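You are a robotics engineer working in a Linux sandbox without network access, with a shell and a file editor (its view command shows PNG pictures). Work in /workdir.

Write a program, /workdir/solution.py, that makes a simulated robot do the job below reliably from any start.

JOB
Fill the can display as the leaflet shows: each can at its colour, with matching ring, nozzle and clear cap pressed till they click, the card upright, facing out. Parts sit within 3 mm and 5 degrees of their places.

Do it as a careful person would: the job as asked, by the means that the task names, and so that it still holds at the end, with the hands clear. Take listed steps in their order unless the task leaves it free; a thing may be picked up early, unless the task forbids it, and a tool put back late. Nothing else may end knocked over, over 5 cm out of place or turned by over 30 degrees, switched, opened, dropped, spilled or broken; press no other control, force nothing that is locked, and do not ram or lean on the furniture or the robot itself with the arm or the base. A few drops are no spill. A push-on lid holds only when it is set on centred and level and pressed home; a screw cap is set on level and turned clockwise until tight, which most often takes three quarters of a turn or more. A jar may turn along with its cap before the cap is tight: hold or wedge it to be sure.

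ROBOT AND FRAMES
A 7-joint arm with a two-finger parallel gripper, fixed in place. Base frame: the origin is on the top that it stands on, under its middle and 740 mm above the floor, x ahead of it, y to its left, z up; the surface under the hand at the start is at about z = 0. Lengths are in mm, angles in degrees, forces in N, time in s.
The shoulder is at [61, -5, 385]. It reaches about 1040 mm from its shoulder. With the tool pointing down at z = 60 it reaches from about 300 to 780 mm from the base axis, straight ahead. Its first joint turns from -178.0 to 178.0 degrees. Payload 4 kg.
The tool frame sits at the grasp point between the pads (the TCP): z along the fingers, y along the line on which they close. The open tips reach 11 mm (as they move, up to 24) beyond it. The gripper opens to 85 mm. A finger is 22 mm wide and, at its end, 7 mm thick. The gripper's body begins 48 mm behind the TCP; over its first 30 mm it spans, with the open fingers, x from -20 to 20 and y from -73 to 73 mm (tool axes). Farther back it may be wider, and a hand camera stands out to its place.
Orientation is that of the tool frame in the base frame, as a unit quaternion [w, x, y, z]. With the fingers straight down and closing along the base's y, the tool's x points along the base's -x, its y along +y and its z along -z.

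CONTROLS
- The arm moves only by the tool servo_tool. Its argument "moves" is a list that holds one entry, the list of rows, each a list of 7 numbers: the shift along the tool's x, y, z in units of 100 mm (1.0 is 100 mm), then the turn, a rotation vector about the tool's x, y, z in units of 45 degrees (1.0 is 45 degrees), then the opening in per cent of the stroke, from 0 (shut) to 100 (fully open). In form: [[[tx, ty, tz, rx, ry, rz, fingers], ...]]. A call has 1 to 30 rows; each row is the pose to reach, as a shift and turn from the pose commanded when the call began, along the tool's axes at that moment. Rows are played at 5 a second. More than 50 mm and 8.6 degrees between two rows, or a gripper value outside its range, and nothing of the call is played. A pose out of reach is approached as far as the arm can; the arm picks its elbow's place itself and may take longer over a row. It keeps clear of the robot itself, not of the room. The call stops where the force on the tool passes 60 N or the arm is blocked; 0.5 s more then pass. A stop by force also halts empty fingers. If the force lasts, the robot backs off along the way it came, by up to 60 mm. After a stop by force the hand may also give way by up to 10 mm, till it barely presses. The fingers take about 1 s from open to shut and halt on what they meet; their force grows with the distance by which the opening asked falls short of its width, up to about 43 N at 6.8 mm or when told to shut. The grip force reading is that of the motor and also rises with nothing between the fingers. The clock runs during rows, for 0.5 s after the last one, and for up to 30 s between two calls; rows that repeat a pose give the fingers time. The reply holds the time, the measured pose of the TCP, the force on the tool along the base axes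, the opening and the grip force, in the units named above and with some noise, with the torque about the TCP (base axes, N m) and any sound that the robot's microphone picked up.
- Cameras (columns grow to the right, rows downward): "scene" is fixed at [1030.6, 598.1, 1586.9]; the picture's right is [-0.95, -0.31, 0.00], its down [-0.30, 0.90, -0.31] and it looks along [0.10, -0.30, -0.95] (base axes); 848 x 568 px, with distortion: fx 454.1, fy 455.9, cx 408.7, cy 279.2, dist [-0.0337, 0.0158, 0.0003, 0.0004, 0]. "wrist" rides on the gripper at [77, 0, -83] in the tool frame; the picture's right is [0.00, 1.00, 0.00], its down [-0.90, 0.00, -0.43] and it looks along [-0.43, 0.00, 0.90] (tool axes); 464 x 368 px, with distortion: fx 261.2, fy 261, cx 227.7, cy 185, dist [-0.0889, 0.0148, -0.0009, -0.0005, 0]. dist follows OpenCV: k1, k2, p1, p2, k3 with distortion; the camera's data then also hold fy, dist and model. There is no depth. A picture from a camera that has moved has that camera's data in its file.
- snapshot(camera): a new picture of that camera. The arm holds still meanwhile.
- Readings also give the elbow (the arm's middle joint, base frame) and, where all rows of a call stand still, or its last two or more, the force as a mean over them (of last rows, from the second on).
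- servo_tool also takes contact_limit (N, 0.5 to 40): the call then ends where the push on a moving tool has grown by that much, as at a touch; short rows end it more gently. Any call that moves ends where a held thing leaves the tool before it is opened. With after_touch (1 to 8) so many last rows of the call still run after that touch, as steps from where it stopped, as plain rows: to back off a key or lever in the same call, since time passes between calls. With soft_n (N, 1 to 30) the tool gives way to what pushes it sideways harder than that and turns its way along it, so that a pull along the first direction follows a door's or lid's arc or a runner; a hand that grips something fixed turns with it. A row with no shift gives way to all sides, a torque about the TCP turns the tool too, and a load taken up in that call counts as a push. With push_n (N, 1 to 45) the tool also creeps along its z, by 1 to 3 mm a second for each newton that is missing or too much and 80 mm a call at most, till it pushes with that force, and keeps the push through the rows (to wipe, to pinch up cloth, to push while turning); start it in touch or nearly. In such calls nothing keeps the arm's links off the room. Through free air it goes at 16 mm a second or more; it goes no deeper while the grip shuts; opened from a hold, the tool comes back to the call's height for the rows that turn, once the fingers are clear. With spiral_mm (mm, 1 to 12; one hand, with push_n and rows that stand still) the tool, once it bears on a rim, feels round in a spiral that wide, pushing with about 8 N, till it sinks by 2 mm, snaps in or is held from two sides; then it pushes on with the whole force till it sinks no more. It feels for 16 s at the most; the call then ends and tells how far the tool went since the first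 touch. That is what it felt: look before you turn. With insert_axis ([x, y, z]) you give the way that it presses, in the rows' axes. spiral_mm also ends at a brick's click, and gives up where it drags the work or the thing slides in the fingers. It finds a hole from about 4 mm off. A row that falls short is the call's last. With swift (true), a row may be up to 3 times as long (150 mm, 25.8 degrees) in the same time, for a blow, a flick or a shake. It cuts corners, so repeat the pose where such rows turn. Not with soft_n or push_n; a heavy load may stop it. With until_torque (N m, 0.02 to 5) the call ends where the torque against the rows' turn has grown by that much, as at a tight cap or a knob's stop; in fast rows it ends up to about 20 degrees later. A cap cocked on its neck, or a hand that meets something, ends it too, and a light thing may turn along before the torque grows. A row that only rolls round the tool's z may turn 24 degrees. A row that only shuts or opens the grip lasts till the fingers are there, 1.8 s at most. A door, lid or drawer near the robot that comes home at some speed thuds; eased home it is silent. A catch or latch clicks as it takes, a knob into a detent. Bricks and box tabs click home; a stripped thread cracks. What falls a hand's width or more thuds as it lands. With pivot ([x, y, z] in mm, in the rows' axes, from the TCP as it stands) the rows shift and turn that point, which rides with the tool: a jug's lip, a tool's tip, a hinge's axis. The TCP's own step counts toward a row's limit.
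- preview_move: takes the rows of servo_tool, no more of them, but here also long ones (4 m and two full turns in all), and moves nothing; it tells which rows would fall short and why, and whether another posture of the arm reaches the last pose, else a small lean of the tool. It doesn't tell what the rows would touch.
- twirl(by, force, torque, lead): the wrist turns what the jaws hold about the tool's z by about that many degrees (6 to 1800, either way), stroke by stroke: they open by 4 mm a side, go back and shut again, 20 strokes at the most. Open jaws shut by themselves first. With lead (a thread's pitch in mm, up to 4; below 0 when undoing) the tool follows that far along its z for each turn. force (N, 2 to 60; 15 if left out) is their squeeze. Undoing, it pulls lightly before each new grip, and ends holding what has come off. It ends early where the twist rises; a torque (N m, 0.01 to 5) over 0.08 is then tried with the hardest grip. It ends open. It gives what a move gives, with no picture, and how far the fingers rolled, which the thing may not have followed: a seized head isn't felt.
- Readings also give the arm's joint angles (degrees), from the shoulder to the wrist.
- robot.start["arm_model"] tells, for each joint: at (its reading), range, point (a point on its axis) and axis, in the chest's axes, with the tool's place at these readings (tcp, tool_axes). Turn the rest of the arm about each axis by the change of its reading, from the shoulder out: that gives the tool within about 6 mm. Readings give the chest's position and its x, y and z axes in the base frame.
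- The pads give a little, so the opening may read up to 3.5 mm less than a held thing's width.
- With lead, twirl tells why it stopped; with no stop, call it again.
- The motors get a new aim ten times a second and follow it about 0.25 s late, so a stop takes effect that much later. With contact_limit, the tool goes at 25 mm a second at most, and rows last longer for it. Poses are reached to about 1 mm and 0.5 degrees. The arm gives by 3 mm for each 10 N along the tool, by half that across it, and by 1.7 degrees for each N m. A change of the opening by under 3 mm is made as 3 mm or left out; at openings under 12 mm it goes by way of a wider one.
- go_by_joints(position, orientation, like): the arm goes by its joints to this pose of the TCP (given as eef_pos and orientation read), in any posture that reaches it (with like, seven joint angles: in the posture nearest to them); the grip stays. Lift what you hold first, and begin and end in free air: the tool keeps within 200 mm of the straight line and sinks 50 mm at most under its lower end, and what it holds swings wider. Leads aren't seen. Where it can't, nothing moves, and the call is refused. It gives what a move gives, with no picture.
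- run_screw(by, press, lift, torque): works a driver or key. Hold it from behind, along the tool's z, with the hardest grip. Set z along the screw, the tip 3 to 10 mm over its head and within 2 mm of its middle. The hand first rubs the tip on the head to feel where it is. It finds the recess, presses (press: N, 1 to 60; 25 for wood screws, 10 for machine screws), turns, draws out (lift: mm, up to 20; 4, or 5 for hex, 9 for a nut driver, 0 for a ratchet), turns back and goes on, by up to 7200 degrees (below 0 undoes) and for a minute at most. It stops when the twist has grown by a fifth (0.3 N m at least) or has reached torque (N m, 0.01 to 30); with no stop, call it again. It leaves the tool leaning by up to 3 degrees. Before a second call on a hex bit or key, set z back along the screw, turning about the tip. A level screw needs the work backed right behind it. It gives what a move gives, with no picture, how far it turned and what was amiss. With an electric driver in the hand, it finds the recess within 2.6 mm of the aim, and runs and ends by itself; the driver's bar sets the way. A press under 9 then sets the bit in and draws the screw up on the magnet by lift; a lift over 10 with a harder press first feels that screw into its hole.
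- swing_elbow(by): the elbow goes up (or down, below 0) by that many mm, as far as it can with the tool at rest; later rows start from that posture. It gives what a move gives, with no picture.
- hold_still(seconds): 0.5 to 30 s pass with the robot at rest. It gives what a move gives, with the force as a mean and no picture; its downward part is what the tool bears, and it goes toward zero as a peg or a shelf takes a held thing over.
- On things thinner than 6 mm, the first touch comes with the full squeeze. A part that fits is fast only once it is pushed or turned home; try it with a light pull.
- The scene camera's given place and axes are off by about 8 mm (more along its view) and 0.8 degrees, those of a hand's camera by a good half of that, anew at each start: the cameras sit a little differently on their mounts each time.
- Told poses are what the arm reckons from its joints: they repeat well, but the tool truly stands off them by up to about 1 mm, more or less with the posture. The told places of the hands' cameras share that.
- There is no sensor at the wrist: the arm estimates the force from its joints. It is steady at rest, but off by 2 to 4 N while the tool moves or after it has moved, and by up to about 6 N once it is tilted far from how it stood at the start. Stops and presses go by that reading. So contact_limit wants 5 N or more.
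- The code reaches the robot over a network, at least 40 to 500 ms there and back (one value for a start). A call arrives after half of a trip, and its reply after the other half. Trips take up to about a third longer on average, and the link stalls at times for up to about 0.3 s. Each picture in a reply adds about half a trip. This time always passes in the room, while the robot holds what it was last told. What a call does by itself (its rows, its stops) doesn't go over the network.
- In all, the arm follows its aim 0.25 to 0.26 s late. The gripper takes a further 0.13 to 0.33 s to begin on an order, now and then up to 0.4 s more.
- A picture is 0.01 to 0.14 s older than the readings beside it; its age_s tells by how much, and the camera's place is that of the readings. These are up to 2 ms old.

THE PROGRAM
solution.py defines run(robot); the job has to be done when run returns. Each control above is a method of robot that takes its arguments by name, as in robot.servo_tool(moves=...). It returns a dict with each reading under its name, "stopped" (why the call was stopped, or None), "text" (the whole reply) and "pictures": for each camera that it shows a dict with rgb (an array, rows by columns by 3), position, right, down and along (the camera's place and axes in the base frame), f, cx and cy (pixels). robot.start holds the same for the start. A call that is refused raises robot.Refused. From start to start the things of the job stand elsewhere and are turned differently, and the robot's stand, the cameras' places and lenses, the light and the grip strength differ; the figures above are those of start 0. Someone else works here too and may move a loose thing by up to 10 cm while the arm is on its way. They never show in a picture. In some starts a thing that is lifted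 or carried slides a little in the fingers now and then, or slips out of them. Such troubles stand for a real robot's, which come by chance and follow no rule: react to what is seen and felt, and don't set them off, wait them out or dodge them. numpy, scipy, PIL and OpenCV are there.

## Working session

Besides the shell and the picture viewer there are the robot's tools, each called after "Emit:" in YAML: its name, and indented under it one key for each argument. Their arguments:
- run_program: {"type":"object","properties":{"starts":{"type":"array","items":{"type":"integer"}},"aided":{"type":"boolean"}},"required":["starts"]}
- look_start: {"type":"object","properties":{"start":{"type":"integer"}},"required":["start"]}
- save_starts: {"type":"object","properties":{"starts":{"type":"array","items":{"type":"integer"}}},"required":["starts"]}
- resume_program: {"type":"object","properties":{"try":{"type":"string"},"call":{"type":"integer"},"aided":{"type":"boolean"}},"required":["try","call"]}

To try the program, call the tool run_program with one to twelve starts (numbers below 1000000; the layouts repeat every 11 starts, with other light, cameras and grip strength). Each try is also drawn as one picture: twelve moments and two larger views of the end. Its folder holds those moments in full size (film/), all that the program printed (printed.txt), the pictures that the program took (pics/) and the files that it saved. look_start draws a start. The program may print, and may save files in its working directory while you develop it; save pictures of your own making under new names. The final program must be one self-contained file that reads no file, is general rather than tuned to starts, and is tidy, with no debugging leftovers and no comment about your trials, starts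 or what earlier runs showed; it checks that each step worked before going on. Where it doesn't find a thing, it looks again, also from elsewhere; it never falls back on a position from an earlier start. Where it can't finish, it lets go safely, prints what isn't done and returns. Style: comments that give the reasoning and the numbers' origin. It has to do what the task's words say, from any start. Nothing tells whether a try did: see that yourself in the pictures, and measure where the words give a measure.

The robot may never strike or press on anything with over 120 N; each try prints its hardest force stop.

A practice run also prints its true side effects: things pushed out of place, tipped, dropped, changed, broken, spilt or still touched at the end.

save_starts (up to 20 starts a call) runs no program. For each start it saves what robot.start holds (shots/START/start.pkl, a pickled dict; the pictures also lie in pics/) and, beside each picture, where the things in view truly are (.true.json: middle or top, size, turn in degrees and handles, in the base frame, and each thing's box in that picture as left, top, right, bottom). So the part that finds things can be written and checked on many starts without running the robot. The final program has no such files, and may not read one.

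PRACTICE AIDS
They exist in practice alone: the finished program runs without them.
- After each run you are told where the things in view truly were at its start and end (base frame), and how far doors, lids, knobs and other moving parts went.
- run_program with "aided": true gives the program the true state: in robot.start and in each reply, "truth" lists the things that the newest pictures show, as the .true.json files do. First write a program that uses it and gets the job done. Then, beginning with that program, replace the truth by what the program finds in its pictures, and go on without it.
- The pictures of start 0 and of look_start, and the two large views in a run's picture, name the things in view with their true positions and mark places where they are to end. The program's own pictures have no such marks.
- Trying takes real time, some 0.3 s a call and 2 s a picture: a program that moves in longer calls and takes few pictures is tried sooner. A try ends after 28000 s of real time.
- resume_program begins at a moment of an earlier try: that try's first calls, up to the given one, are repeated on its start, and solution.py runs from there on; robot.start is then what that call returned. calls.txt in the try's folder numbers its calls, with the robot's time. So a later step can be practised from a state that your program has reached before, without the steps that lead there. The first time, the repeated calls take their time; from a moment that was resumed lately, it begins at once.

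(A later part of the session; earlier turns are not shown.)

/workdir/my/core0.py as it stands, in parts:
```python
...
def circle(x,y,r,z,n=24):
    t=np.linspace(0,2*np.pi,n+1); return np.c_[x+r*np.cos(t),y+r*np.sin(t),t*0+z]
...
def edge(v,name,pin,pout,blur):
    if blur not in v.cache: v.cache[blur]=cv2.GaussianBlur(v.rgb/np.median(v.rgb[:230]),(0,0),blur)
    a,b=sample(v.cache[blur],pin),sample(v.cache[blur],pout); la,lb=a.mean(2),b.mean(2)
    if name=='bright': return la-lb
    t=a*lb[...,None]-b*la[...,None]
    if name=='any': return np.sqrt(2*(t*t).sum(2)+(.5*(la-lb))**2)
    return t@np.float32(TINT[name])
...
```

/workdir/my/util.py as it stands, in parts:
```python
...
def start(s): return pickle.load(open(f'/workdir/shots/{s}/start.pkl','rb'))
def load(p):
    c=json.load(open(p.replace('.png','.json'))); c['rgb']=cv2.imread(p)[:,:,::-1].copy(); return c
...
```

View /workdir/my/a.png

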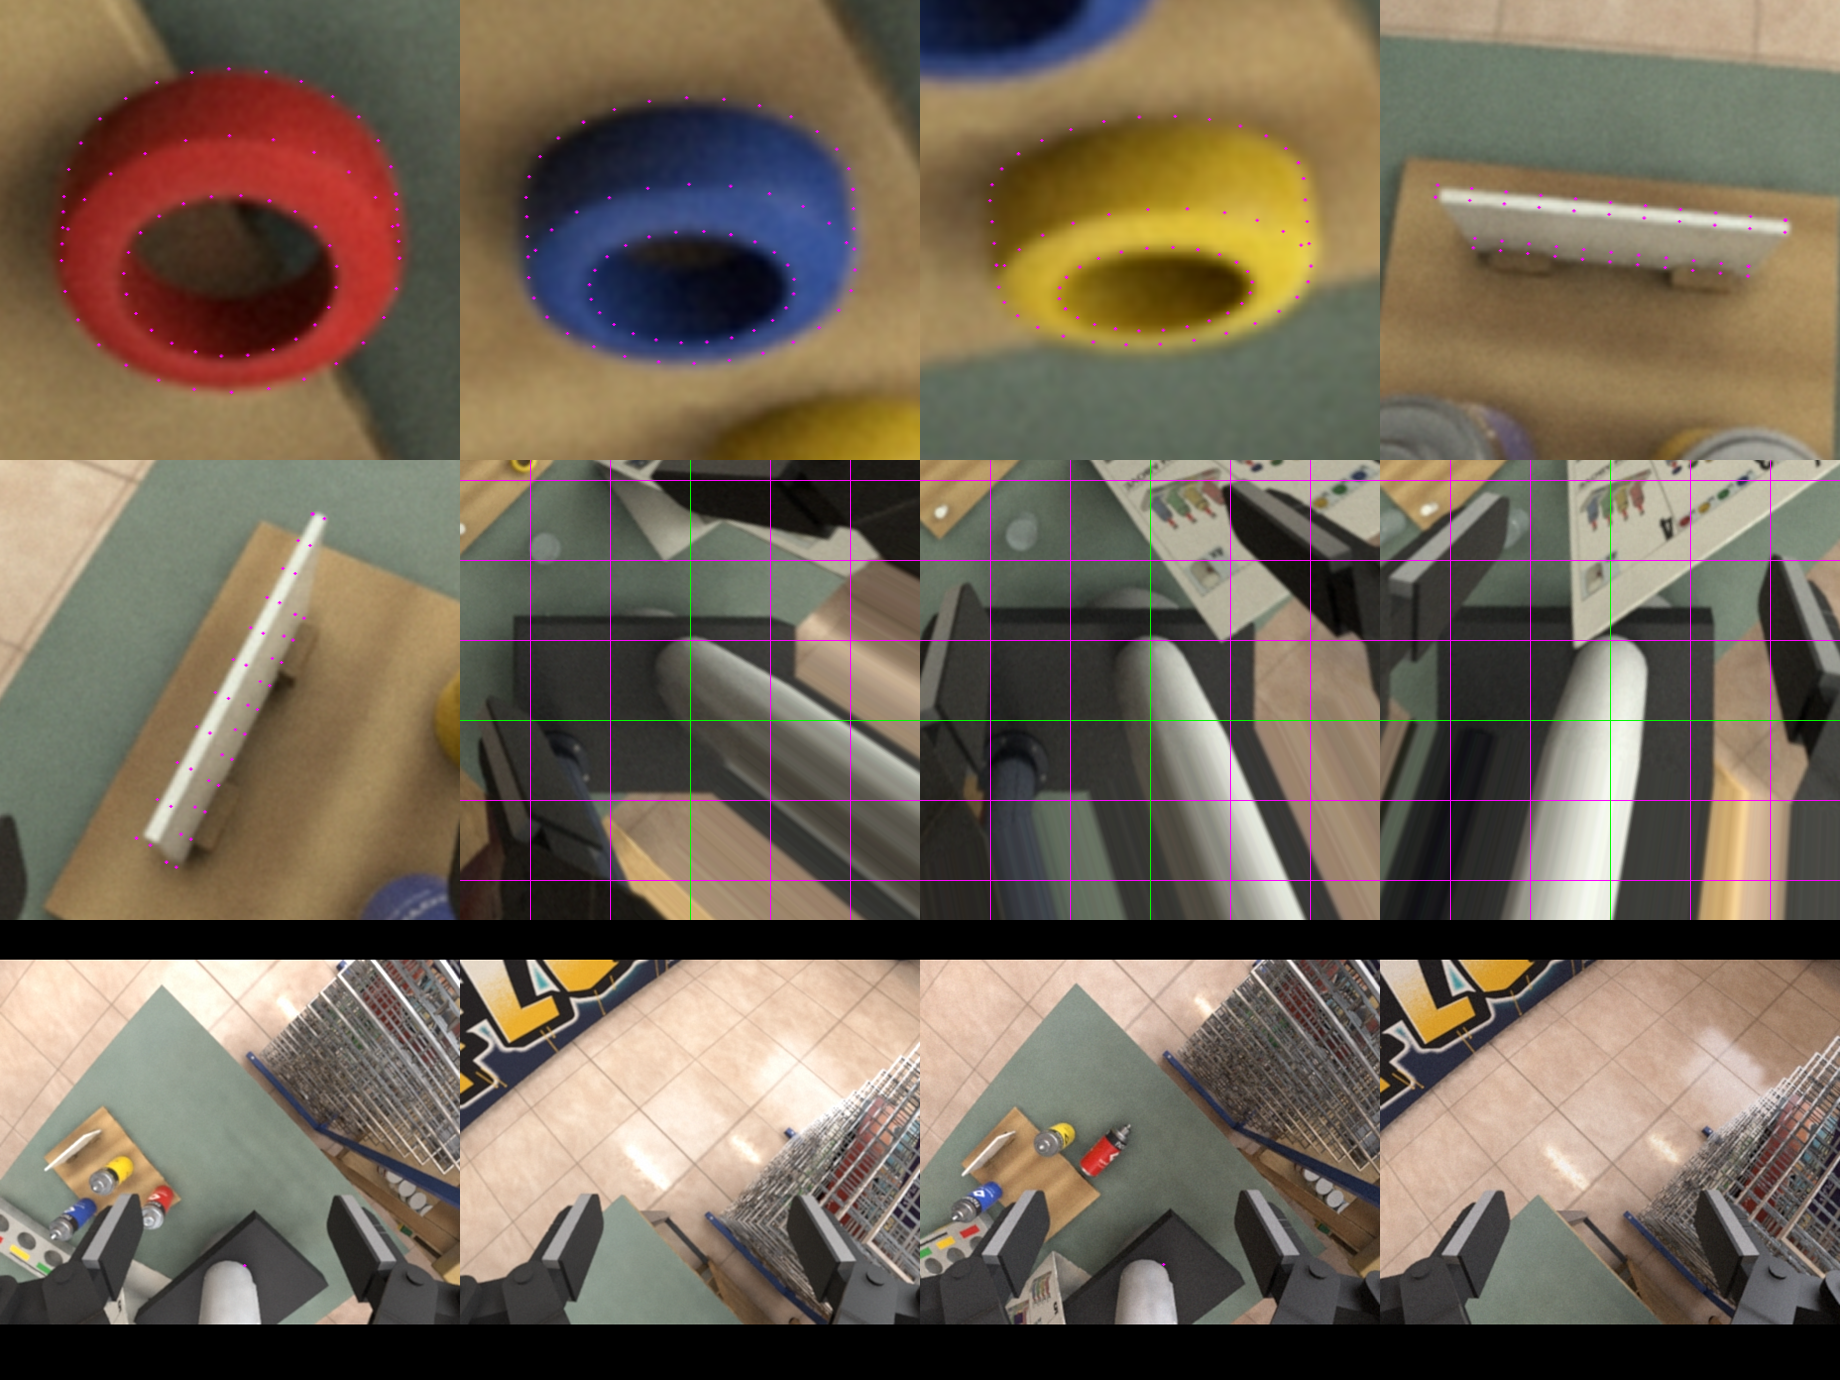

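```bash
cd /workdir
python - <<'E'
import pickle,numpy as np
from scipy.spatial.transform import Rotation as R
np.set_printoptions(suppress=True,precision=3,linewidth=170)
for s in (0,1,4,6,10,13,17):
    d=pickle.load(open(f'/workdir/shots/{s}/start.pkl','rb')); c=d['pictures']['wrist']; q=d['orientation']
    Rt=R.from_quat([*q[1:],q[0]]).as_matrix()
    print(s,d['chest position'],q,Rt.T@(np.array(c['position'])-d['eef_pos']),Rt.T@c['along'],Rt.T@c['right'],c['f'],c['cx'],c['dist'][:2],d['arm_model'].keys() if s==0 else '')
print(d.keys(),c.keys()); print(d['arm_model'])
E
grep -h -i -E "heard|stop" runs/010_start11/log.txt | head -5 | cut -c1-420; tail -5 runs/010_start11/calls.txt | cut -c1-200
```

```text
0 [-0.2, 0.1, 384.8] [0.0, -0.001, 1.0, 0.0] [ 77.099   0.454 -83.7  ] [-0.43   0.001  0.903] [-0.     1.    -0.001] 261.2 227.7 [-0.089  0.015] dict_keys(['at', 'range', 'point', 'axis', 'slides', 'tcp', 'tool_axes'])
1 [0.0, 0.0, 384.8] [0.001, 0.0, 1.0, 0.0] [ 77.132  -0.3   -84.054] [-0.428 -0.     0.904] [0. 1. 0.] 261.2 227.7 [-0.089  0.015] 
4 [-0.0, -0.1, 384.8] [-0.001, 0.0, 1.0, 0.0] [ 76.967   0.2   -83.446] [-0.432 -0.001  0.902] [-0.001  1.     0.001] 261.2 227.7 [-0.089  0.015] 
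6 [0.0, -0.0, 384.8] [0.0, -0.001, 1.0, 0.0] [ 76.6    -0.147 -83.7  ] [-0.431 -0.001  0.902] [-0.001  1.     0.   ] 261.2 227.7 [-0.089  0.015] 
10 [0.1, -0.0, 384.9] [0.0, 0.0, 1.0, 0.0] [ 76.9   0.2 -83.7] [-0.431  0.     0.902] [0.001 1.    0.   ] 261.2 227.7 [-0.089  0.015] 
13 [-0.2, 0.2, 384.8] [0.0, 0.0, 1.0, 0.0] [ 77.2   0.2 -83.7] [-0.431  0.001  0.902] [-0.001  1.    -0.001] 261.2 227.7 [-0.089  0.015] 
17 [0.0, -0.1, 384.7] [0.0, -0.001, 1.0, 0.0] [ 77.201  -0.346 -83.9  ] [-0.431  0.001  0.902] [ 0.     1.    -0.001] 261.2 227.7 [-0.089  0.015] 
dict_keys(['stopped', 'text', 'time', 'eef_pos', 'orientation', 'force', 'moment', 'opening', 'gripper_force', 'joint angles', 'elbow', 'chest position', 'chest axes', 'pictures', 'arm_model']) dict_keys(['position', 'right', 'down', 'along', 'f', 'cx', 'cy', 'fy', 'dist', 'model', 'age_s', 'rgb'])
{'at': [54.89, 26.17, -6.8, 91.74, 3.43, 62.28, 117.48], 'range': [[-175.0, 175.0], [-126.0, 126.0], [-175.0, 175.0], [2.0, 145.0], [-175.0, 175.0], [-117.0, 117.0], [-175.0, 175.0]], 'point': [[60.0, 0.0, -128.3], [64.4, -3.1, 0.0], [123.0, 69.1, 188.9], [170.8, 148.1, 378.0], [250.2, 315.0, 281.5], [293.2, 398.3, 232.2], [293.2, 398.4, 64.8]], 'axis': [[0.0, 0.0, 1.0], [-0.8181, 0.5751, 0.0], [-0.2536, -0.3607, -0.8975], [-0.8734, 0.4841, 0.0522], [-0.4078, -0.7859, 0.4649], [-0.8878, 0.4602, -0.0007], [-0.0008, 0.0001, 1.0]], 'slides': [False, False, False, False, False, False, False], 'tcp': [293.3, 398.4, -77.3], 'tool_axes': [[-1.0, -0.0014, -0.0008], [-0.0014, 1.0, -0.0001], [0.0008, -0.0001, -1.0]]}
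   touch time: 80.8 | eef_pos: [607.0, 76.0, 117.1] | force: [1.1, -0.5, -0.6] | moment: [-0.01, 0.11, 0.14] | opening: 44.8 | gripper_force: 31.1 | stopped in row 4: the force on the tool changed by as much as was asked; the commanded pose now lies on the row's line, as far along as the tool got
   touch time: 180.4 | eef_pos: [607.6, 75.7, 136.2] | force: [0.4, -0.1, -0.1] | moment: [-0.05, 0.07, -0.14] | opening: 38.9 | gripper_force: 31.7 | stopped in row 8: the force on the tool changed by as much as was asked; the commanded pose now lies on the row's line, as far along as the tool got
   hold {'push_n': 24} time: 182.9 | eef_pos: [610.2, 76.1, 133.6] | force: [-4.5, -1.7, 23.7] | mean force: [-3.32, -1.34, 19.86] | moment: [0.09, 0.2, -0.12] | opening: 38.9 | gripper_force: 32.3 | heard: snap
   touch time: 273.6 | eef_pos: [608.1, 76.0, 156.0] | force: [0.8, -0.4, -0.9] | moment: [0.03, 0.14, -0.02] | opening: 14.9 | gripper_force: 31.9 | heard: snap | stopped in row 5: the force on the tool changed by as much as was asked; the commanded pose now lies on the row's line, as far along as the tool got
   touch time: 334.1 | eef_pos: [607.6, 75.6, 148.1] | force: [1.7, 0.6, 0.8] | moment: [-0.19, -0.01, 0.04] | opening: 46.4 | gripper_force: 31.3 | stopped in row 6: the force on the tool changed by as much as was asked; the commanded pose now lies on the row's line, as far along as the tool got
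274 341.5 s servo_tool
275 342.6 s servo_tool
276 343.8 s servo_tool
277 343.9 s snapshot
278 344.7 s servo_tool
```

```bash
cd /workdir; cat > my/src/a_geometry.py <<'E'
"""Fill the can display: cans, rings, nozzles, caps and last the card, in the leaflet's order.

Everything is found with the wrist camera, by laying the outlines of known shapes over its
pictures. Lengths are in mm, angles in degrees, forces in N; poses are 4x4 matrices in the base
frame, and most functions take whole stacks of them at once.
"""
import itertools

import cv2
import numpy as np
from numpy.linalg import inv, norm
from scipy.spatial.transform import Rotation

X, Y, Z = np.eye(3)
RANDOM = np.random.default_rng(0)


class Trouble(Exception):
    """A step did not work out; the message says which."""


# ---------------------------------------------------------------------------------- geometry

def pose(place=(0, 0, 0), axes=np.eye(3)):
    place, axes = np.asarray(place, float), np.asarray(axes, float)
    T = np.zeros(np.broadcast_shapes(place.shape[:-1], axes.shape[:-2]) + (4, 4))
    T[..., :3, :3], T[..., :3, 3], T[..., 3, 3] = axes, place, 1
    return T


def spin(vector):
    """The rotation matrix of a rotation vector."""
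    vector = np.asarray(vector, float)
    axes = Rotation.from_rotvec(vector.reshape(-1, 3), degrees=True).as_matrix()
    return axes.reshape(vector.shape[:-1] + (3, 3))


def about(axis, angle):
    return spin(np.multiply.outer(angle, axis))


def turn_between(A, B):
    """The rotation vector from pose A to pose B, in A's axes."""
    return Rotation.from_matrix(A[:3, :3].T @ B[:3, :3]).as_rotvec(degrees=True)


def downward(heading, lean=0):
    """Tool axes with the fingers down and the camera looking towards the heading. The lean
    swings the fingers that way too, about the line on which they close."""
    return about(Z, heading) @ about(-Y, lean) @ np.diag([-1., 1, -1])


def apply(T, points):
    return points @ np.swapaxes(T[..., :3, :3], -1, -2) + T[..., None, :3, 3]


def shifted(T, by):
    return pose(T[..., :3, 3] + by, T[..., :3, :3])


def angle_from_up(direction):
    return np.degrees(np.arccos(np.clip(direction[..., 2], -1, 1)))


def grid(*values):
    """All combinations of the given values, as one flat array for each of them."""
    return [a.ravel() for a in np.meshgrid(*values, indexing='ij')]


def climb(score, spread, x, rounds, tries):
    """Maximise a score of stacked vectors by the cross-entropy method: try a random cloud round x,
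    move to its best sixth and take that sixth's shape for the next cloud."""
    shape = np.diag(spread)
    for _ in range(rounds):
        steps = RANDOM.standard_normal((tries, len(x))) @ shape
        steps[0] = 0
        best = steps[np.argsort(-score(x + steps))[:tries // 6]]
        x = x + best.mean(0)
        shape = np.linalg.qr(np.vstack([best * .85 / len(best) ** .5, shape * .4]), mode='r')
    return x
E
cat > my/src/b_things.py <<'E'


# ------------------------------------------------------------------------------------ things
# All sizes were measured in close pictures, to about 0.3 mm. An outline is a list of
# (points, cue): a line that runs anticlockwise round a region as the eye sees it, and the cue
# (see View.edges) by which that region stands out. Eyes are given in the thing's own frame.

COLOURS = ('red', 'yellow', 'green', 'blue')
POCKET_X = dict(zip(COLOURS, (-108, -36, 36, 108)))


def rectangle(x, y, length, width, z, steps):
    corners = np.array([[-1, -1], [1, -1], [1, 1], [-1, 1], [-1, -1]]) * [length, width] / 2
    sides = [np.linspace(*corners[i:i + 2], steps[i % 2], endpoint=False) for i in range(4)]
    line = np.vstack(sides + [corners[:1]]) + [x, y]
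    return np.c_[line, np.full(len(line), z)]


def cylindrical(radius, angle, z):
    return np.stack(np.broadcast_arrays(radius * np.cos(angle), radius * np.sin(angle), z), -1)


def arc(eyes, radius, z, half=180, steps=16):
    """That part of a circle round the axis which lies within half degrees of the eye's side."""
    angles = np.radians(np.linspace(-half, half, steps + 1))
    return cylindrical(radius, np.arctan2(eyes[:, 1:2], eyes[:, :1]) + angles, z)


def sleeve(eyes, r0, z0, r1, z1, ends=True):
    """The outline of a cone's wall from z0 to z1, with or without its end faces."""
    height = eyes[:, 2:]
    off_axis = np.hypot(eyes[:, :1], eyes[:, 1:2]) + 1e-9
    half = np.arccos(np.clip((r0 + (r1 - r0) * (height - z0) / (z1 - z0)) / off_axis, -1, 1))
    # An end face that is in view is bounded by its far arc, a hidden one by its near arc.
    low = 2 * half - 2 * np.pi * (ends & (height < z0))
    high = 2 * np.pi * (ends & (height > z1)) - 2 * half
    along, up = np.arange(12) / 12, np.arange(3) / 3
    angle = np.hstack([low * along - half, half + 0 * up, high * along + half, 0 * up - half, -half])
    level = np.r_[0 * along, up, 1 + 0 * along, 1 - up, 0]
    return cylindrical(r0 + (r1 - r0) * level, np.arctan2(eyes[:, 1:2], eyes[:, :1]) + angle,
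                       z0 + (z1 - z0) * level)


class Thing:
    """A rigid box or cylinder. Its frame T lies in the middle of its underside, z up through it."""
    round = False
    seated = False

    def __init__(self, name, T=None, size=None, colour=None):
        self.name, self.T, self.colour = name, T, colour
        self.size = np.array(size or self.size, float)
        self.width, self.height = self.size[1:]

    @property
    def centre(self):
        return self.T[:3, 3] + self.T[:3, 2] * self.height / 2

    @property
    def top(self):
        return apply(self.T, self.skin())[:, 2].max()

    def skin(self):
        """Points whose hull is the thing."""
        if self.round:
            angle, z = grid(np.radians(np.arange(0, 360, 22.5)), [0, self.height])
            return cylindrical(self.width / 2, angle, z)
        return np.stack(grid(np.linspace(-.5, .5, 7), np.linspace(-.5, .5, 3), [0, 1]), -1) * self.size

    def beyond(self, x, y, z):
        """How far points in its own frame lie outside each of its pairs of faces."""
        ends = abs(z - self.height / 2) - self.height / 2
        if self.round:
            return np.hypot(x, y) - self.width / 2, ends
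        return abs(x) - self.size[0] / 2, abs(y) - self.width / 2, ends

    def distance(self, points, T=None):
        local = apply(inv(self.T if T is None else T), points)
        beyond = np.array(self.beyond(*np.moveaxis(local, -1, 0)))
        return norm(np.maximum(beyond, 0), axis=0) + np.minimum(beyond.max(0), 0)


class Holder(Thing):
    size = (300, 105, 30)

    def outline(self, eyes):
        patches = [(rectangle(x, -21, 48, 18, 30.3, (4, 2)), colour) for colour, x in POCKET_X.items()]
        return patches + [(rectangle(0, 0, 300, 105, 30, (16, 6)), 'any')]


class Leaflet(Thing):
    """An A3 sheet that leans back by 30 degrees over a foot plate; T lies under its lower edge."""
    size = (420, 195, 262)
    SHEET = pose([0, 0, 4], about(X, 60))

    def outline(self, eyes):
        return [(apply(self.SHEET, rectangle(0, 148.5, 420, 297, 0, (10, 7))), 'paper')]

    def skin(self):
        x, y = grid(np.linspace(-210, 210, 15), np.linspace(0, 1, 11))
        return np.vstack([apply(self.SHEET, np.c_[x, 297 * y, 0 * y]), np.c_[x, self.width * y, 0 * y]])

    def beyond(self, x, y, z):
        return abs(x) - 210, y - self.width, z - self.height, z * .5 - y * .866


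class Part(Thing):
    """A thing to be fitted.

    seat: its place in the holder's frame.   entry: the height over that seat where it meets its mate.
    engaged: resting no higher over the seat than this, it is in.   snaps: it needs a push.
    holds: heights for the grip, best first.   wall: the heights between which pads can bear on it.
    """
    round = True
    snaps = True

    def __init__(self, kind, colour=None):
        super().__init__(f'{colour} {kind}' if colour else kind, colour=colour)
        self.pocket = colour

    @property
    def seat(self):
        return pose([POCKET_X[self.pocket], 18, self.seat_z])


class Can(Part):
    size = (45, 45, 125)
    seat_z, entry, engaged, snaps = 8, 22, 4, False
    holds, wall = (84, 60, 35), (2, 100)

    def outline(self, eyes):
        lowest = self.entry if self.seated else 3
        return [(sleeve(eyes, 22.5, lowest, 22.5, 79, ends=False), self.colour),    # the label
                (arc(eyes, 22.5, 96.5, 60, 6), 'bright'),                           # over its black band
                (sleeve(eyes, 22.5, 79, 22.5, 101)[:, 12:], 'any'),                 # the shoulder
                (arc(eyes, 10.7, 117.8, steps=12), 'any')]                          # the valve cup

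    def skin(self):
        body = super().skin()
        return np.vstack([body * [1, 1, 104 / 125], body * [.5, .5, 1]])

    def beyond(self, x, y, z):
        # The last face cuts the corner off between the shoulder and the valve.
        return (*super().beyond(x, y, z), (np.hypot(x, y) - 22.5) * .8 + (z - 104) * .6)


class Ring(Part):
    size = (39, 39, 12)
    seat_z, entry, engaged = 112.5, 21, 2.8
    holds, wall = (6,), (0, 11)

    def outline(self, eyes):
        near_end = 12. * (eyes[:, 2:] > 6)
        return [(sleeve(eyes, 19.2, 0, 18.3, 11.2), self.colour),
                (arc(eyes, 11.5, near_end), 'any'),
                (arc(eyes, 19.2 - near_end * .08, near_end * .95, 60, 6), 'any')]


class Nozzle(Part):
    size = (14.8, 14.8, 16)
    seat_z, entry, engaged = 126, 7.5, 5.2
    holds, wall = (9,), (0, 15.5)

    def outline(self, eyes):
        body = sleeve(eyes, 7.5, 0, 7.5, 15.5)
        return [(body, 'white'), (body, 'any'), (arc(eyes, 7.2, 16. * (eyes[:, 2:] > 8), 80, 6), 'any')]


class Cap(Part):
    size = (46.4, 46.4, 39)
    seat_z, entry, engaged = 108.5, 34, 3
    holds, wall = (28, 20), (0, 37)

    def outline(self, eyes):
        return [(sleeve(eyes, 23.1, 0, 23.1, 37.5), 'clear'),
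                (arc(eyes, 21.8, 39. * (eyes[:, 2:] > 20), 70, 6), 'any')]


class Card(Part):
    """Its printed, purple face looks along its -y; the back and the edges are white."""
    size = (110, 4, 65)
    round = False
    seat_z, entry, engaged, snaps = 18, 12, 3, False
    holds, wall = (59,), (0, 65)

    @property
    def seat(self):
        return pose([0, -40, self.seat_z])

    def outline(self, eyes):
        face = rectangle(0, 32.5, 110, 65, 2, (6, 4))[:, [0, 2, 1]]
        side = np.sign(eyes[:, None, 1:2]) * [1, 1, 0] + Z
        return [(rectangle(0, 0, 110, 4.4, 65, (8, 1)), 'white'), (face * side, 'any')]
E
cat > my/src/c_armmodel.py <<'E'


# ------------------------------------------------------------------------- the arm as a model
# Links and ranges are those of robot.start['arm_model'], set out for the arm standing straight up.

SHOULDER = np.array([60, 0, 384.8])
UPPER_ARM, FOREARM, WRIST_TO_TCP = 420.8, 314.4, 309.5
JOINT_AXES = (Z, Y, -Z, Y, -Z, Y, -Z)
# The second joint stays forward, since the robot's mast stands behind the shoulder.
JOINT_LOW = np.array([-170, -8, -170, 8, -168, -112, -168])
JOINT_HIGH = np.array([170, 122, 170, 141, 168, 112, 168])
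CAMERA = pose([77, 0, -83.7], about(-Y, 25.5) @ about(Z, 90))
# The plate that carries the arm, with the round foot under it.
STAND = Thing('stand', pose([35, 45, 0]), (250, 350, 100))


def forward(joints):
    """The tool's pose, and the places of the elbow and the wrist."""
    axes, chain = np.eye(3), []
    for i, axis in enumerate(JOINT_AXES):
        axes = axes @ about(axis, joints[..., i])
        chain.append(axes[..., 2])
    elbow = SHOULDER + UPPER_ARM * chain[1]
    wrist = elbow + FOREARM * chain[3]
    return pose(wrist + WRIST_TO_TCP * chain[5], axes @ about(Z, 180)), elbow, wrist


def postures(T):
    """The two sets of joint angles (the wrist bent either way) that reach a pose with the elbow
    straight up, or NaN. They stand along the last axis but one."""
    x, y, z = np.moveaxis(T[..., :3, 3] - WRIST_TO_TCP * T[..., :3, 2] - SHOULDER, -1, 0)
    cosine = (x * x + y * y + z * z - UPPER_ARM ** 2 - FOREARM ** 2) / (2 * UPPER_ARM * FOREARM)
    bend = np.arccos(np.clip(cosine, -1, 1))
    pitch = np.arctan2(np.hypot(x, y), z) - np.arctan2(np.sin(bend), UPPER_ARM / FOREARM + np.cos(bend))
    swing, pitch, bend = np.degrees([np.arctan2(y, x), pitch, bend])
    rest = about(-Y, pitch + bend) @ about(-Z, swing) @ T[..., :3, :3] @ about(Z, 180)
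    twist = -np.degrees(np.arctan2(rest[..., 1, 2], rest[..., 0, 2]))
    roll = -np.degrees(np.arctan2(rest[..., 2, 1], -rest[..., 2, 0]))
    one = np.stack([swing, pitch, 0 * x, bend, twist, angle_from_up(rest[..., 2]), roll], -1)
    both = np.stack([one, one * [1, 1, 1, 1, 1, -1, 1] + [0, 0, 0, 0, 180, 0, 180]], -2)
    both = (both + 180) % 360 - 180
    both[((both < JOINT_LOW) | (both > JOINT_HIGH)).any(-1)] = np.nan
    return both


def strain(joints):
    """A cost for postures near a joint's end or a singularity, where straight moves and the force
    estimate go wrong. About 1 is worth avoiding; unreachable is infinite."""
    to_end = np.minimum(joints - JOINT_LOW, JOINT_HIGH - joints)
    cost = (np.maximum(1 - to_end / [20, 12, 20, 16, 40, 15, 40], 0) ** 2).sum(-1) * 2
    cost += np.maximum(1 - abs(joints[..., 5]) / 20, 0) + abs(joints[..., [4, 6]]).sum(-1) / 600
    return np.nan_to_num(cost, nan=np.inf, posinf=np.inf)


def easiest(T):
    """The least strained posture for each pose, and its strain."""
    both = postures(T)
    cost = strain(both)
    return np.take_along_axis(both, cost.argmin(-1)[..., None, None], -2)[..., 0, :], cost.min(-1)


def knuckle(opening):
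    """The y and z of a finger's inner joint: it rides on a 57.5 mm link from (13.2, -77.5) and lies
    7.5 mm outside the pad. The fingertip is 44.5 mm further along z."""
    y = opening / 2 + 7.5
    return y, (57.5 ** 2 - (y - 13.2) ** 2) ** .5 - 77.5


def fingertip(opening):
    return knuckle(opening)[1] + 44.5


def hand_balls(opening, pads=True):
    """The hand as balls (x, y, z, radius) in the tool frame."""
    y, z = knuckle(opening)
    swing = np.arctan2(z + 77.5, y - 13.2) - np.radians(55)
    elbow = np.array([30.6, -83.5]) + 31.7 * np.array([np.cos(swing), np.sin(swing)])
    joint = np.array([y + 18, z - 6.5])
    finger = [(x, *p, 8) for p in np.linspace(joint, elbow, 5) for x in (-5.5, 5.5)]
    finger += [(x, *p, 6) for p in np.linspace([y, z], [13.2, -77.5], 3)[:2] for x in (-13.5, 0, 13.5)]
    finger += [(x, y + 8, z + 2, 8) for x in (-5.5, 5.5)]
    if pads:
        finger += [(x, y - 7.5 + r, z + dz, r) for r, dz in ((3.5, 41), (4, 33), (5.5, 24), (6.5, 14))
                   for x in (r - 11, 0, 11 - r)]
    finger = np.array(finger)
    body = [(0, -22, -72, 22), (0, 22, -72, 22), (0, 0, -72, 24), (0, -48, -85, 16), (0, 48, -85, 16),
            (0, 0, -100, 40), (0, 0, -130, 42), (0, 0, -165, 47), (0, 0, -210, 47), (0, 0, -260, 50),
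            (-38, 0, -102, 26), (82, 0, -101, 22), (58, 0, -115, 20),        # plug and camera
            (56, -26, -153, 28), (56, 26, -153, 28)]                         # the arm's own camera bar
    return np.vstack([finger, finger * [1, -1, 1, 1], body])
E
cat > my/src/d_vision.py <<'E'


# ------------------------------------------------------------------------------------ vision

# Weights on red, green and blue by which each tint rises into a thing, scaled so that a good edge
# gives about 0.5. A clear cap only makes what lies behind it a little bluer.
TINTS = {'red': (1, -.7, -.3), 'yellow': (.6, .6, -1.2), 'green': (-.9, 1.5, -.6),
         'blue': (-.6, -.4, 1), 'clear': (0, -4, 4), 'white': (0, -1.5, 1.5), 'paper': (1.5, -1.5, 0)}
BLURS = np.array([.8, 1.4, 2.5, 4.5])


def sample(image, pixels):
    flat = np.clip(pixels, -9, 999).astype(np.float32).reshape(-1, pixels.shape[-2], 2)
    values = cv2.remap(image, flat, None, cv2.INTER_LINEAR, borderMode=cv2.BORDER_CONSTANT)
    return values.reshape(pixels.shape[:-1] + image.shape[2:])


class Camera:
    """What is learnt about the wrist camera: its true pose in its told one, and how the table's
    green comes out in it, as log(red / green) and log(blue / green)."""

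    def __init__(self):
        self.offset = np.eye(4)
        self.table_tint = np.array([-.06, -.13])


class View:
    """One picture of the wrist camera."""

    def __init__(self, camera, picture, opening):
        self.camera, self.opening, self.rgb = camera, opening, picture['rgb']
        axes = Rotation.from_matrix(np.array([picture[k] for k in ('right', 'down', 'along')]).T)
        self.told = pose(picture['position'], axes.as_matrix())
        self.tool = self.told @ inv(CAMERA)
        self.focal = np.array([picture['f'], picture.get('fy', picture['f'])])
        self.middle = np.array([picture['cx'], picture['cy']])
        self.distortion = picture.get('dist', (0,) * 5)
        self.blurred = {}

    @property
    def T(self):
        return self.told @ self.camera.offset

    def project(self, points):
        """Pixels of points that are given in the camera's frame."""
        depth = np.maximum(points[..., 2], 1)
        x, y = points[..., 0] / depth, points[..., 1] / depth
        k1, k2, p1, p2, k3 = self.distortion
        r2 = np.minimum(x * x + y * y, 3)
        k = 1 + r2 * (k1 + r2 * (k2 + r2 * k3)) + 2 * (p1 * y + p2 * x)
        return np.stack([x * k + p2 * r2, y * k + p1 * r2], -1) * self.focal + self.middle

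    def pixels(self, points):
        return self.project(apply(inv(self.T), points))

    def soft(self, blur):
        """The picture blurred, and scaled so that the median of its part above the fingers is 1."""
        if blur not in self.blurred:
            level = np.median(self.rgb[:len(self.rgb) * 5 // 8]) + 1
            self.blurred[blur] = cv2.GaussianBlur(np.float32(self.rgb / level), (0, 0), blur)
        return self.blurred[blur]

    def blur_for(self, thing, mm):
        pixels = mm * self.focal[0] / norm(thing.centre - self.T[:3, 3])
        return BLURS[abs(BLURS - pixels).argmin()]

    def unhidden(self, things=()):
        """1 for the pixels that neither the hand nor any of these things covers, else 0."""
        mask = np.zeros(self.rgb.shape[:2], np.uint8)
        mask[4:-4, 4:-4] = 1
        balls = hand_balls(self.opening)
        centres = apply(inv(self.T) @ self.tool, balls[:, :3])
        for centre, pixel, radius in zip(centres, self.project(centres), balls[:, 3]):
            if radius < 10 and centre[2] > 20:
                size = (radius + 1.5) * self.focal[0] / centre[2] + 2
                cv2.circle(mask, pixel.round().astype(int), int(size), 0, -1)
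        for thing in things:
            points = apply(inv(self.T) @ thing.T, thing.skin())
            points = points[points[:, 2] > 10]
            if len(points) > 2:
                hull = cv2.convexHull(self.project(points).clip(-3000, 3000).round().astype(np.int32))
                cv2.fillConvexPoly(mask, hull, 0)
                cv2.polylines(mask, [hull], True, 0, 4)
        return mask

    def edges(self, cue, inner, outer, blur):
        """How strongly the cue rises from the outer to the inner pixels. Tints are compared
        cross-wise, not as ratios: shadows then count for nothing, and yet the measure is linear in
        the mix of two colours, so that it peaks right on a blurred edge."""
        a, b = sample(self.soft(blur), inner), sample(self.soft(blur), outer)
        light_a, light_b = a.mean(-1), b.mean(-1)
        light = light_a - light_b
        tint = a * light_b[..., None] - b * light_a[..., None]
        if cue == 'bright':
            return light
        if cue == 'any':
            return np.sqrt(2 * (tint * tint).sum(-1) + light * light / 4)
        return tint @ np.float32(TINTS[cue]) + light * .4 * (cue in ('white', 'paper'))

    def trace(self, thing, poses, blur, mask, steady=False):
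        """For the pieces of a thing's outline at poses in the camera's frame: the cue, its strength,
        the pieces' lengths in pixels and whether they show. When steady, the first pose settles the
        last two for all, so that no pose gains by creeping out of cover or towards the camera."""
        eyes = -(poses[:, None, :3, 3] @ poses[:, :3, :3])[:, 0]
        for line, cue in thing.outline(eyes):
            pixels = np.float32(self.project(apply(poses, line)))
            step, middle = np.diff(pixels, axis=1), (pixels[:, 1:] + pixels[:, :-1]) / 2
            length = np.hypot(step[..., 0], step[..., 1]) + 1e-6
            inward = step[..., ::-1] * np.float32([blur, -blur]) / length[..., None]
            rows = slice(1 if steady else None)
            yield (cue, self.edges(cue, middle + inward, middle - inward, blur),
                   np.minimum(length[rows], 25), sample(mask, middle[rows]))

    def match(self, *how):
        """How well the outline lies on edges. Through asinh, a miss costs its square near an edge
        whatever the contrast, and a piece that finds no edge costs a bounded amount."""
        return sum((np.arcsinh(strength / .08) * length * shows).sum(1)
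                   for _, strength, length, shows in self.trace(*how))

    def tints(self, points):
        """At these places: log(red / green) and log(blue / green) less the table's, and the light."""
        rgb = sample(self.soft(BLURS[0]), self.pixels(points)) + .06
        return (np.log(rgb[..., 0] / rgb[..., 1]) - self.camera.table_tint[0],
                np.log(rgb[..., 2] / rgb[..., 1]) - self.camera.table_tint[1], rgb.mean(-1))


def peak(value, middle, width):
    return np.exp(-.5 * ((value - middle) / width) ** 2)


def likeness(kind, red, blue, light):
    """How much charts of View.tints look like a kind of surface, from 0 to about 1. The middles and
    widths are those of the tints of each surface, in light and in shade."""
    def over_surroundings(chart, scale):
        # A median keeps the boards' edges, so they don't stand out as a blur would make them.
        levels = np.uint8(np.clip(chart * scale + 128, 0, 255))
        return (np.float32(levels) - cv2.medianBlur(levels, 31)) / scale

    if kind in COLOURS:
        hue = np.degrees(np.arctan2(blue - .04, red - .1))
        middle, width, grey = {'red': (-3, 25, .25), 'yellow': (-80, 18, .33), 'green': (-135, 25, .25),
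                               'blue': (130, 30, .18)}[kind]
        strong = np.clip((np.hypot(blue - .04, red - .1) - grey) / .2, 0, 1)
        return strong * peak((hue - middle + 180) % 360, 180, width)
    if kind == 'table':
        return peak(red, 0, .045) * peak(blue, 0, .06) * (light > .35)
    if kind == 'wood':
        return peak(red, .27, .11) * peak(blue, -.23, .09)
    if kind == 'white':
        return np.clip(over_surroundings(np.log(light) + blue, 100) / .4, 0, 1) * peak(blue, .04, .15)
    return np.clip(over_surroundings(blue, 300) / .05, -.5, 1)


def chart_points(z, middle=(430, 50), half=(660, 930), step=3):
    """A level grid of places. By default it spans all that the arm can reach."""
    x, y = np.meshgrid(*(np.arange(m - h, m + h, step) for m, h in zip(middle, half)), indexing='ij')
    return np.stack([x, y, np.full(x.shape, float(z))], -1)


def chart(views, kind, points, hidden_by=()):
    """The likeness of places to a kind of surface, as a mean over the views that show them. Only
    what really lies at the grid's height falls on the same place in all views."""
    total, weight = np.zeros((2,) + points.shape[:2])
    for view in views:
        shows = sample(view.unhidden(hidden_by), view.pixels(points))
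        if shows.any():
            nearness = shows * (500 / norm(points - view.T[:3, 3], axis=-1)) ** 2
            total += nearness * likeness(kind, *view.tints(points))
            weight += nearness
    return total / (weight + .15)


def summits(values, points, blur, floor, count):
    """The places of the highest local maxima of a chart."""
    values = cv2.GaussianBlur(values, (0, 0), blur / (points[1, 0, 0] - points[0, 0, 0]))
    found = (values == cv2.dilate(values, np.ones((7, 7)))) & (values > floor)
    return points[found][np.argsort(-values[found])[:count]]


def on_surface(places, yaws):
    return pose(places, about(Z, yaws))
E
```

```text
(no output)
```

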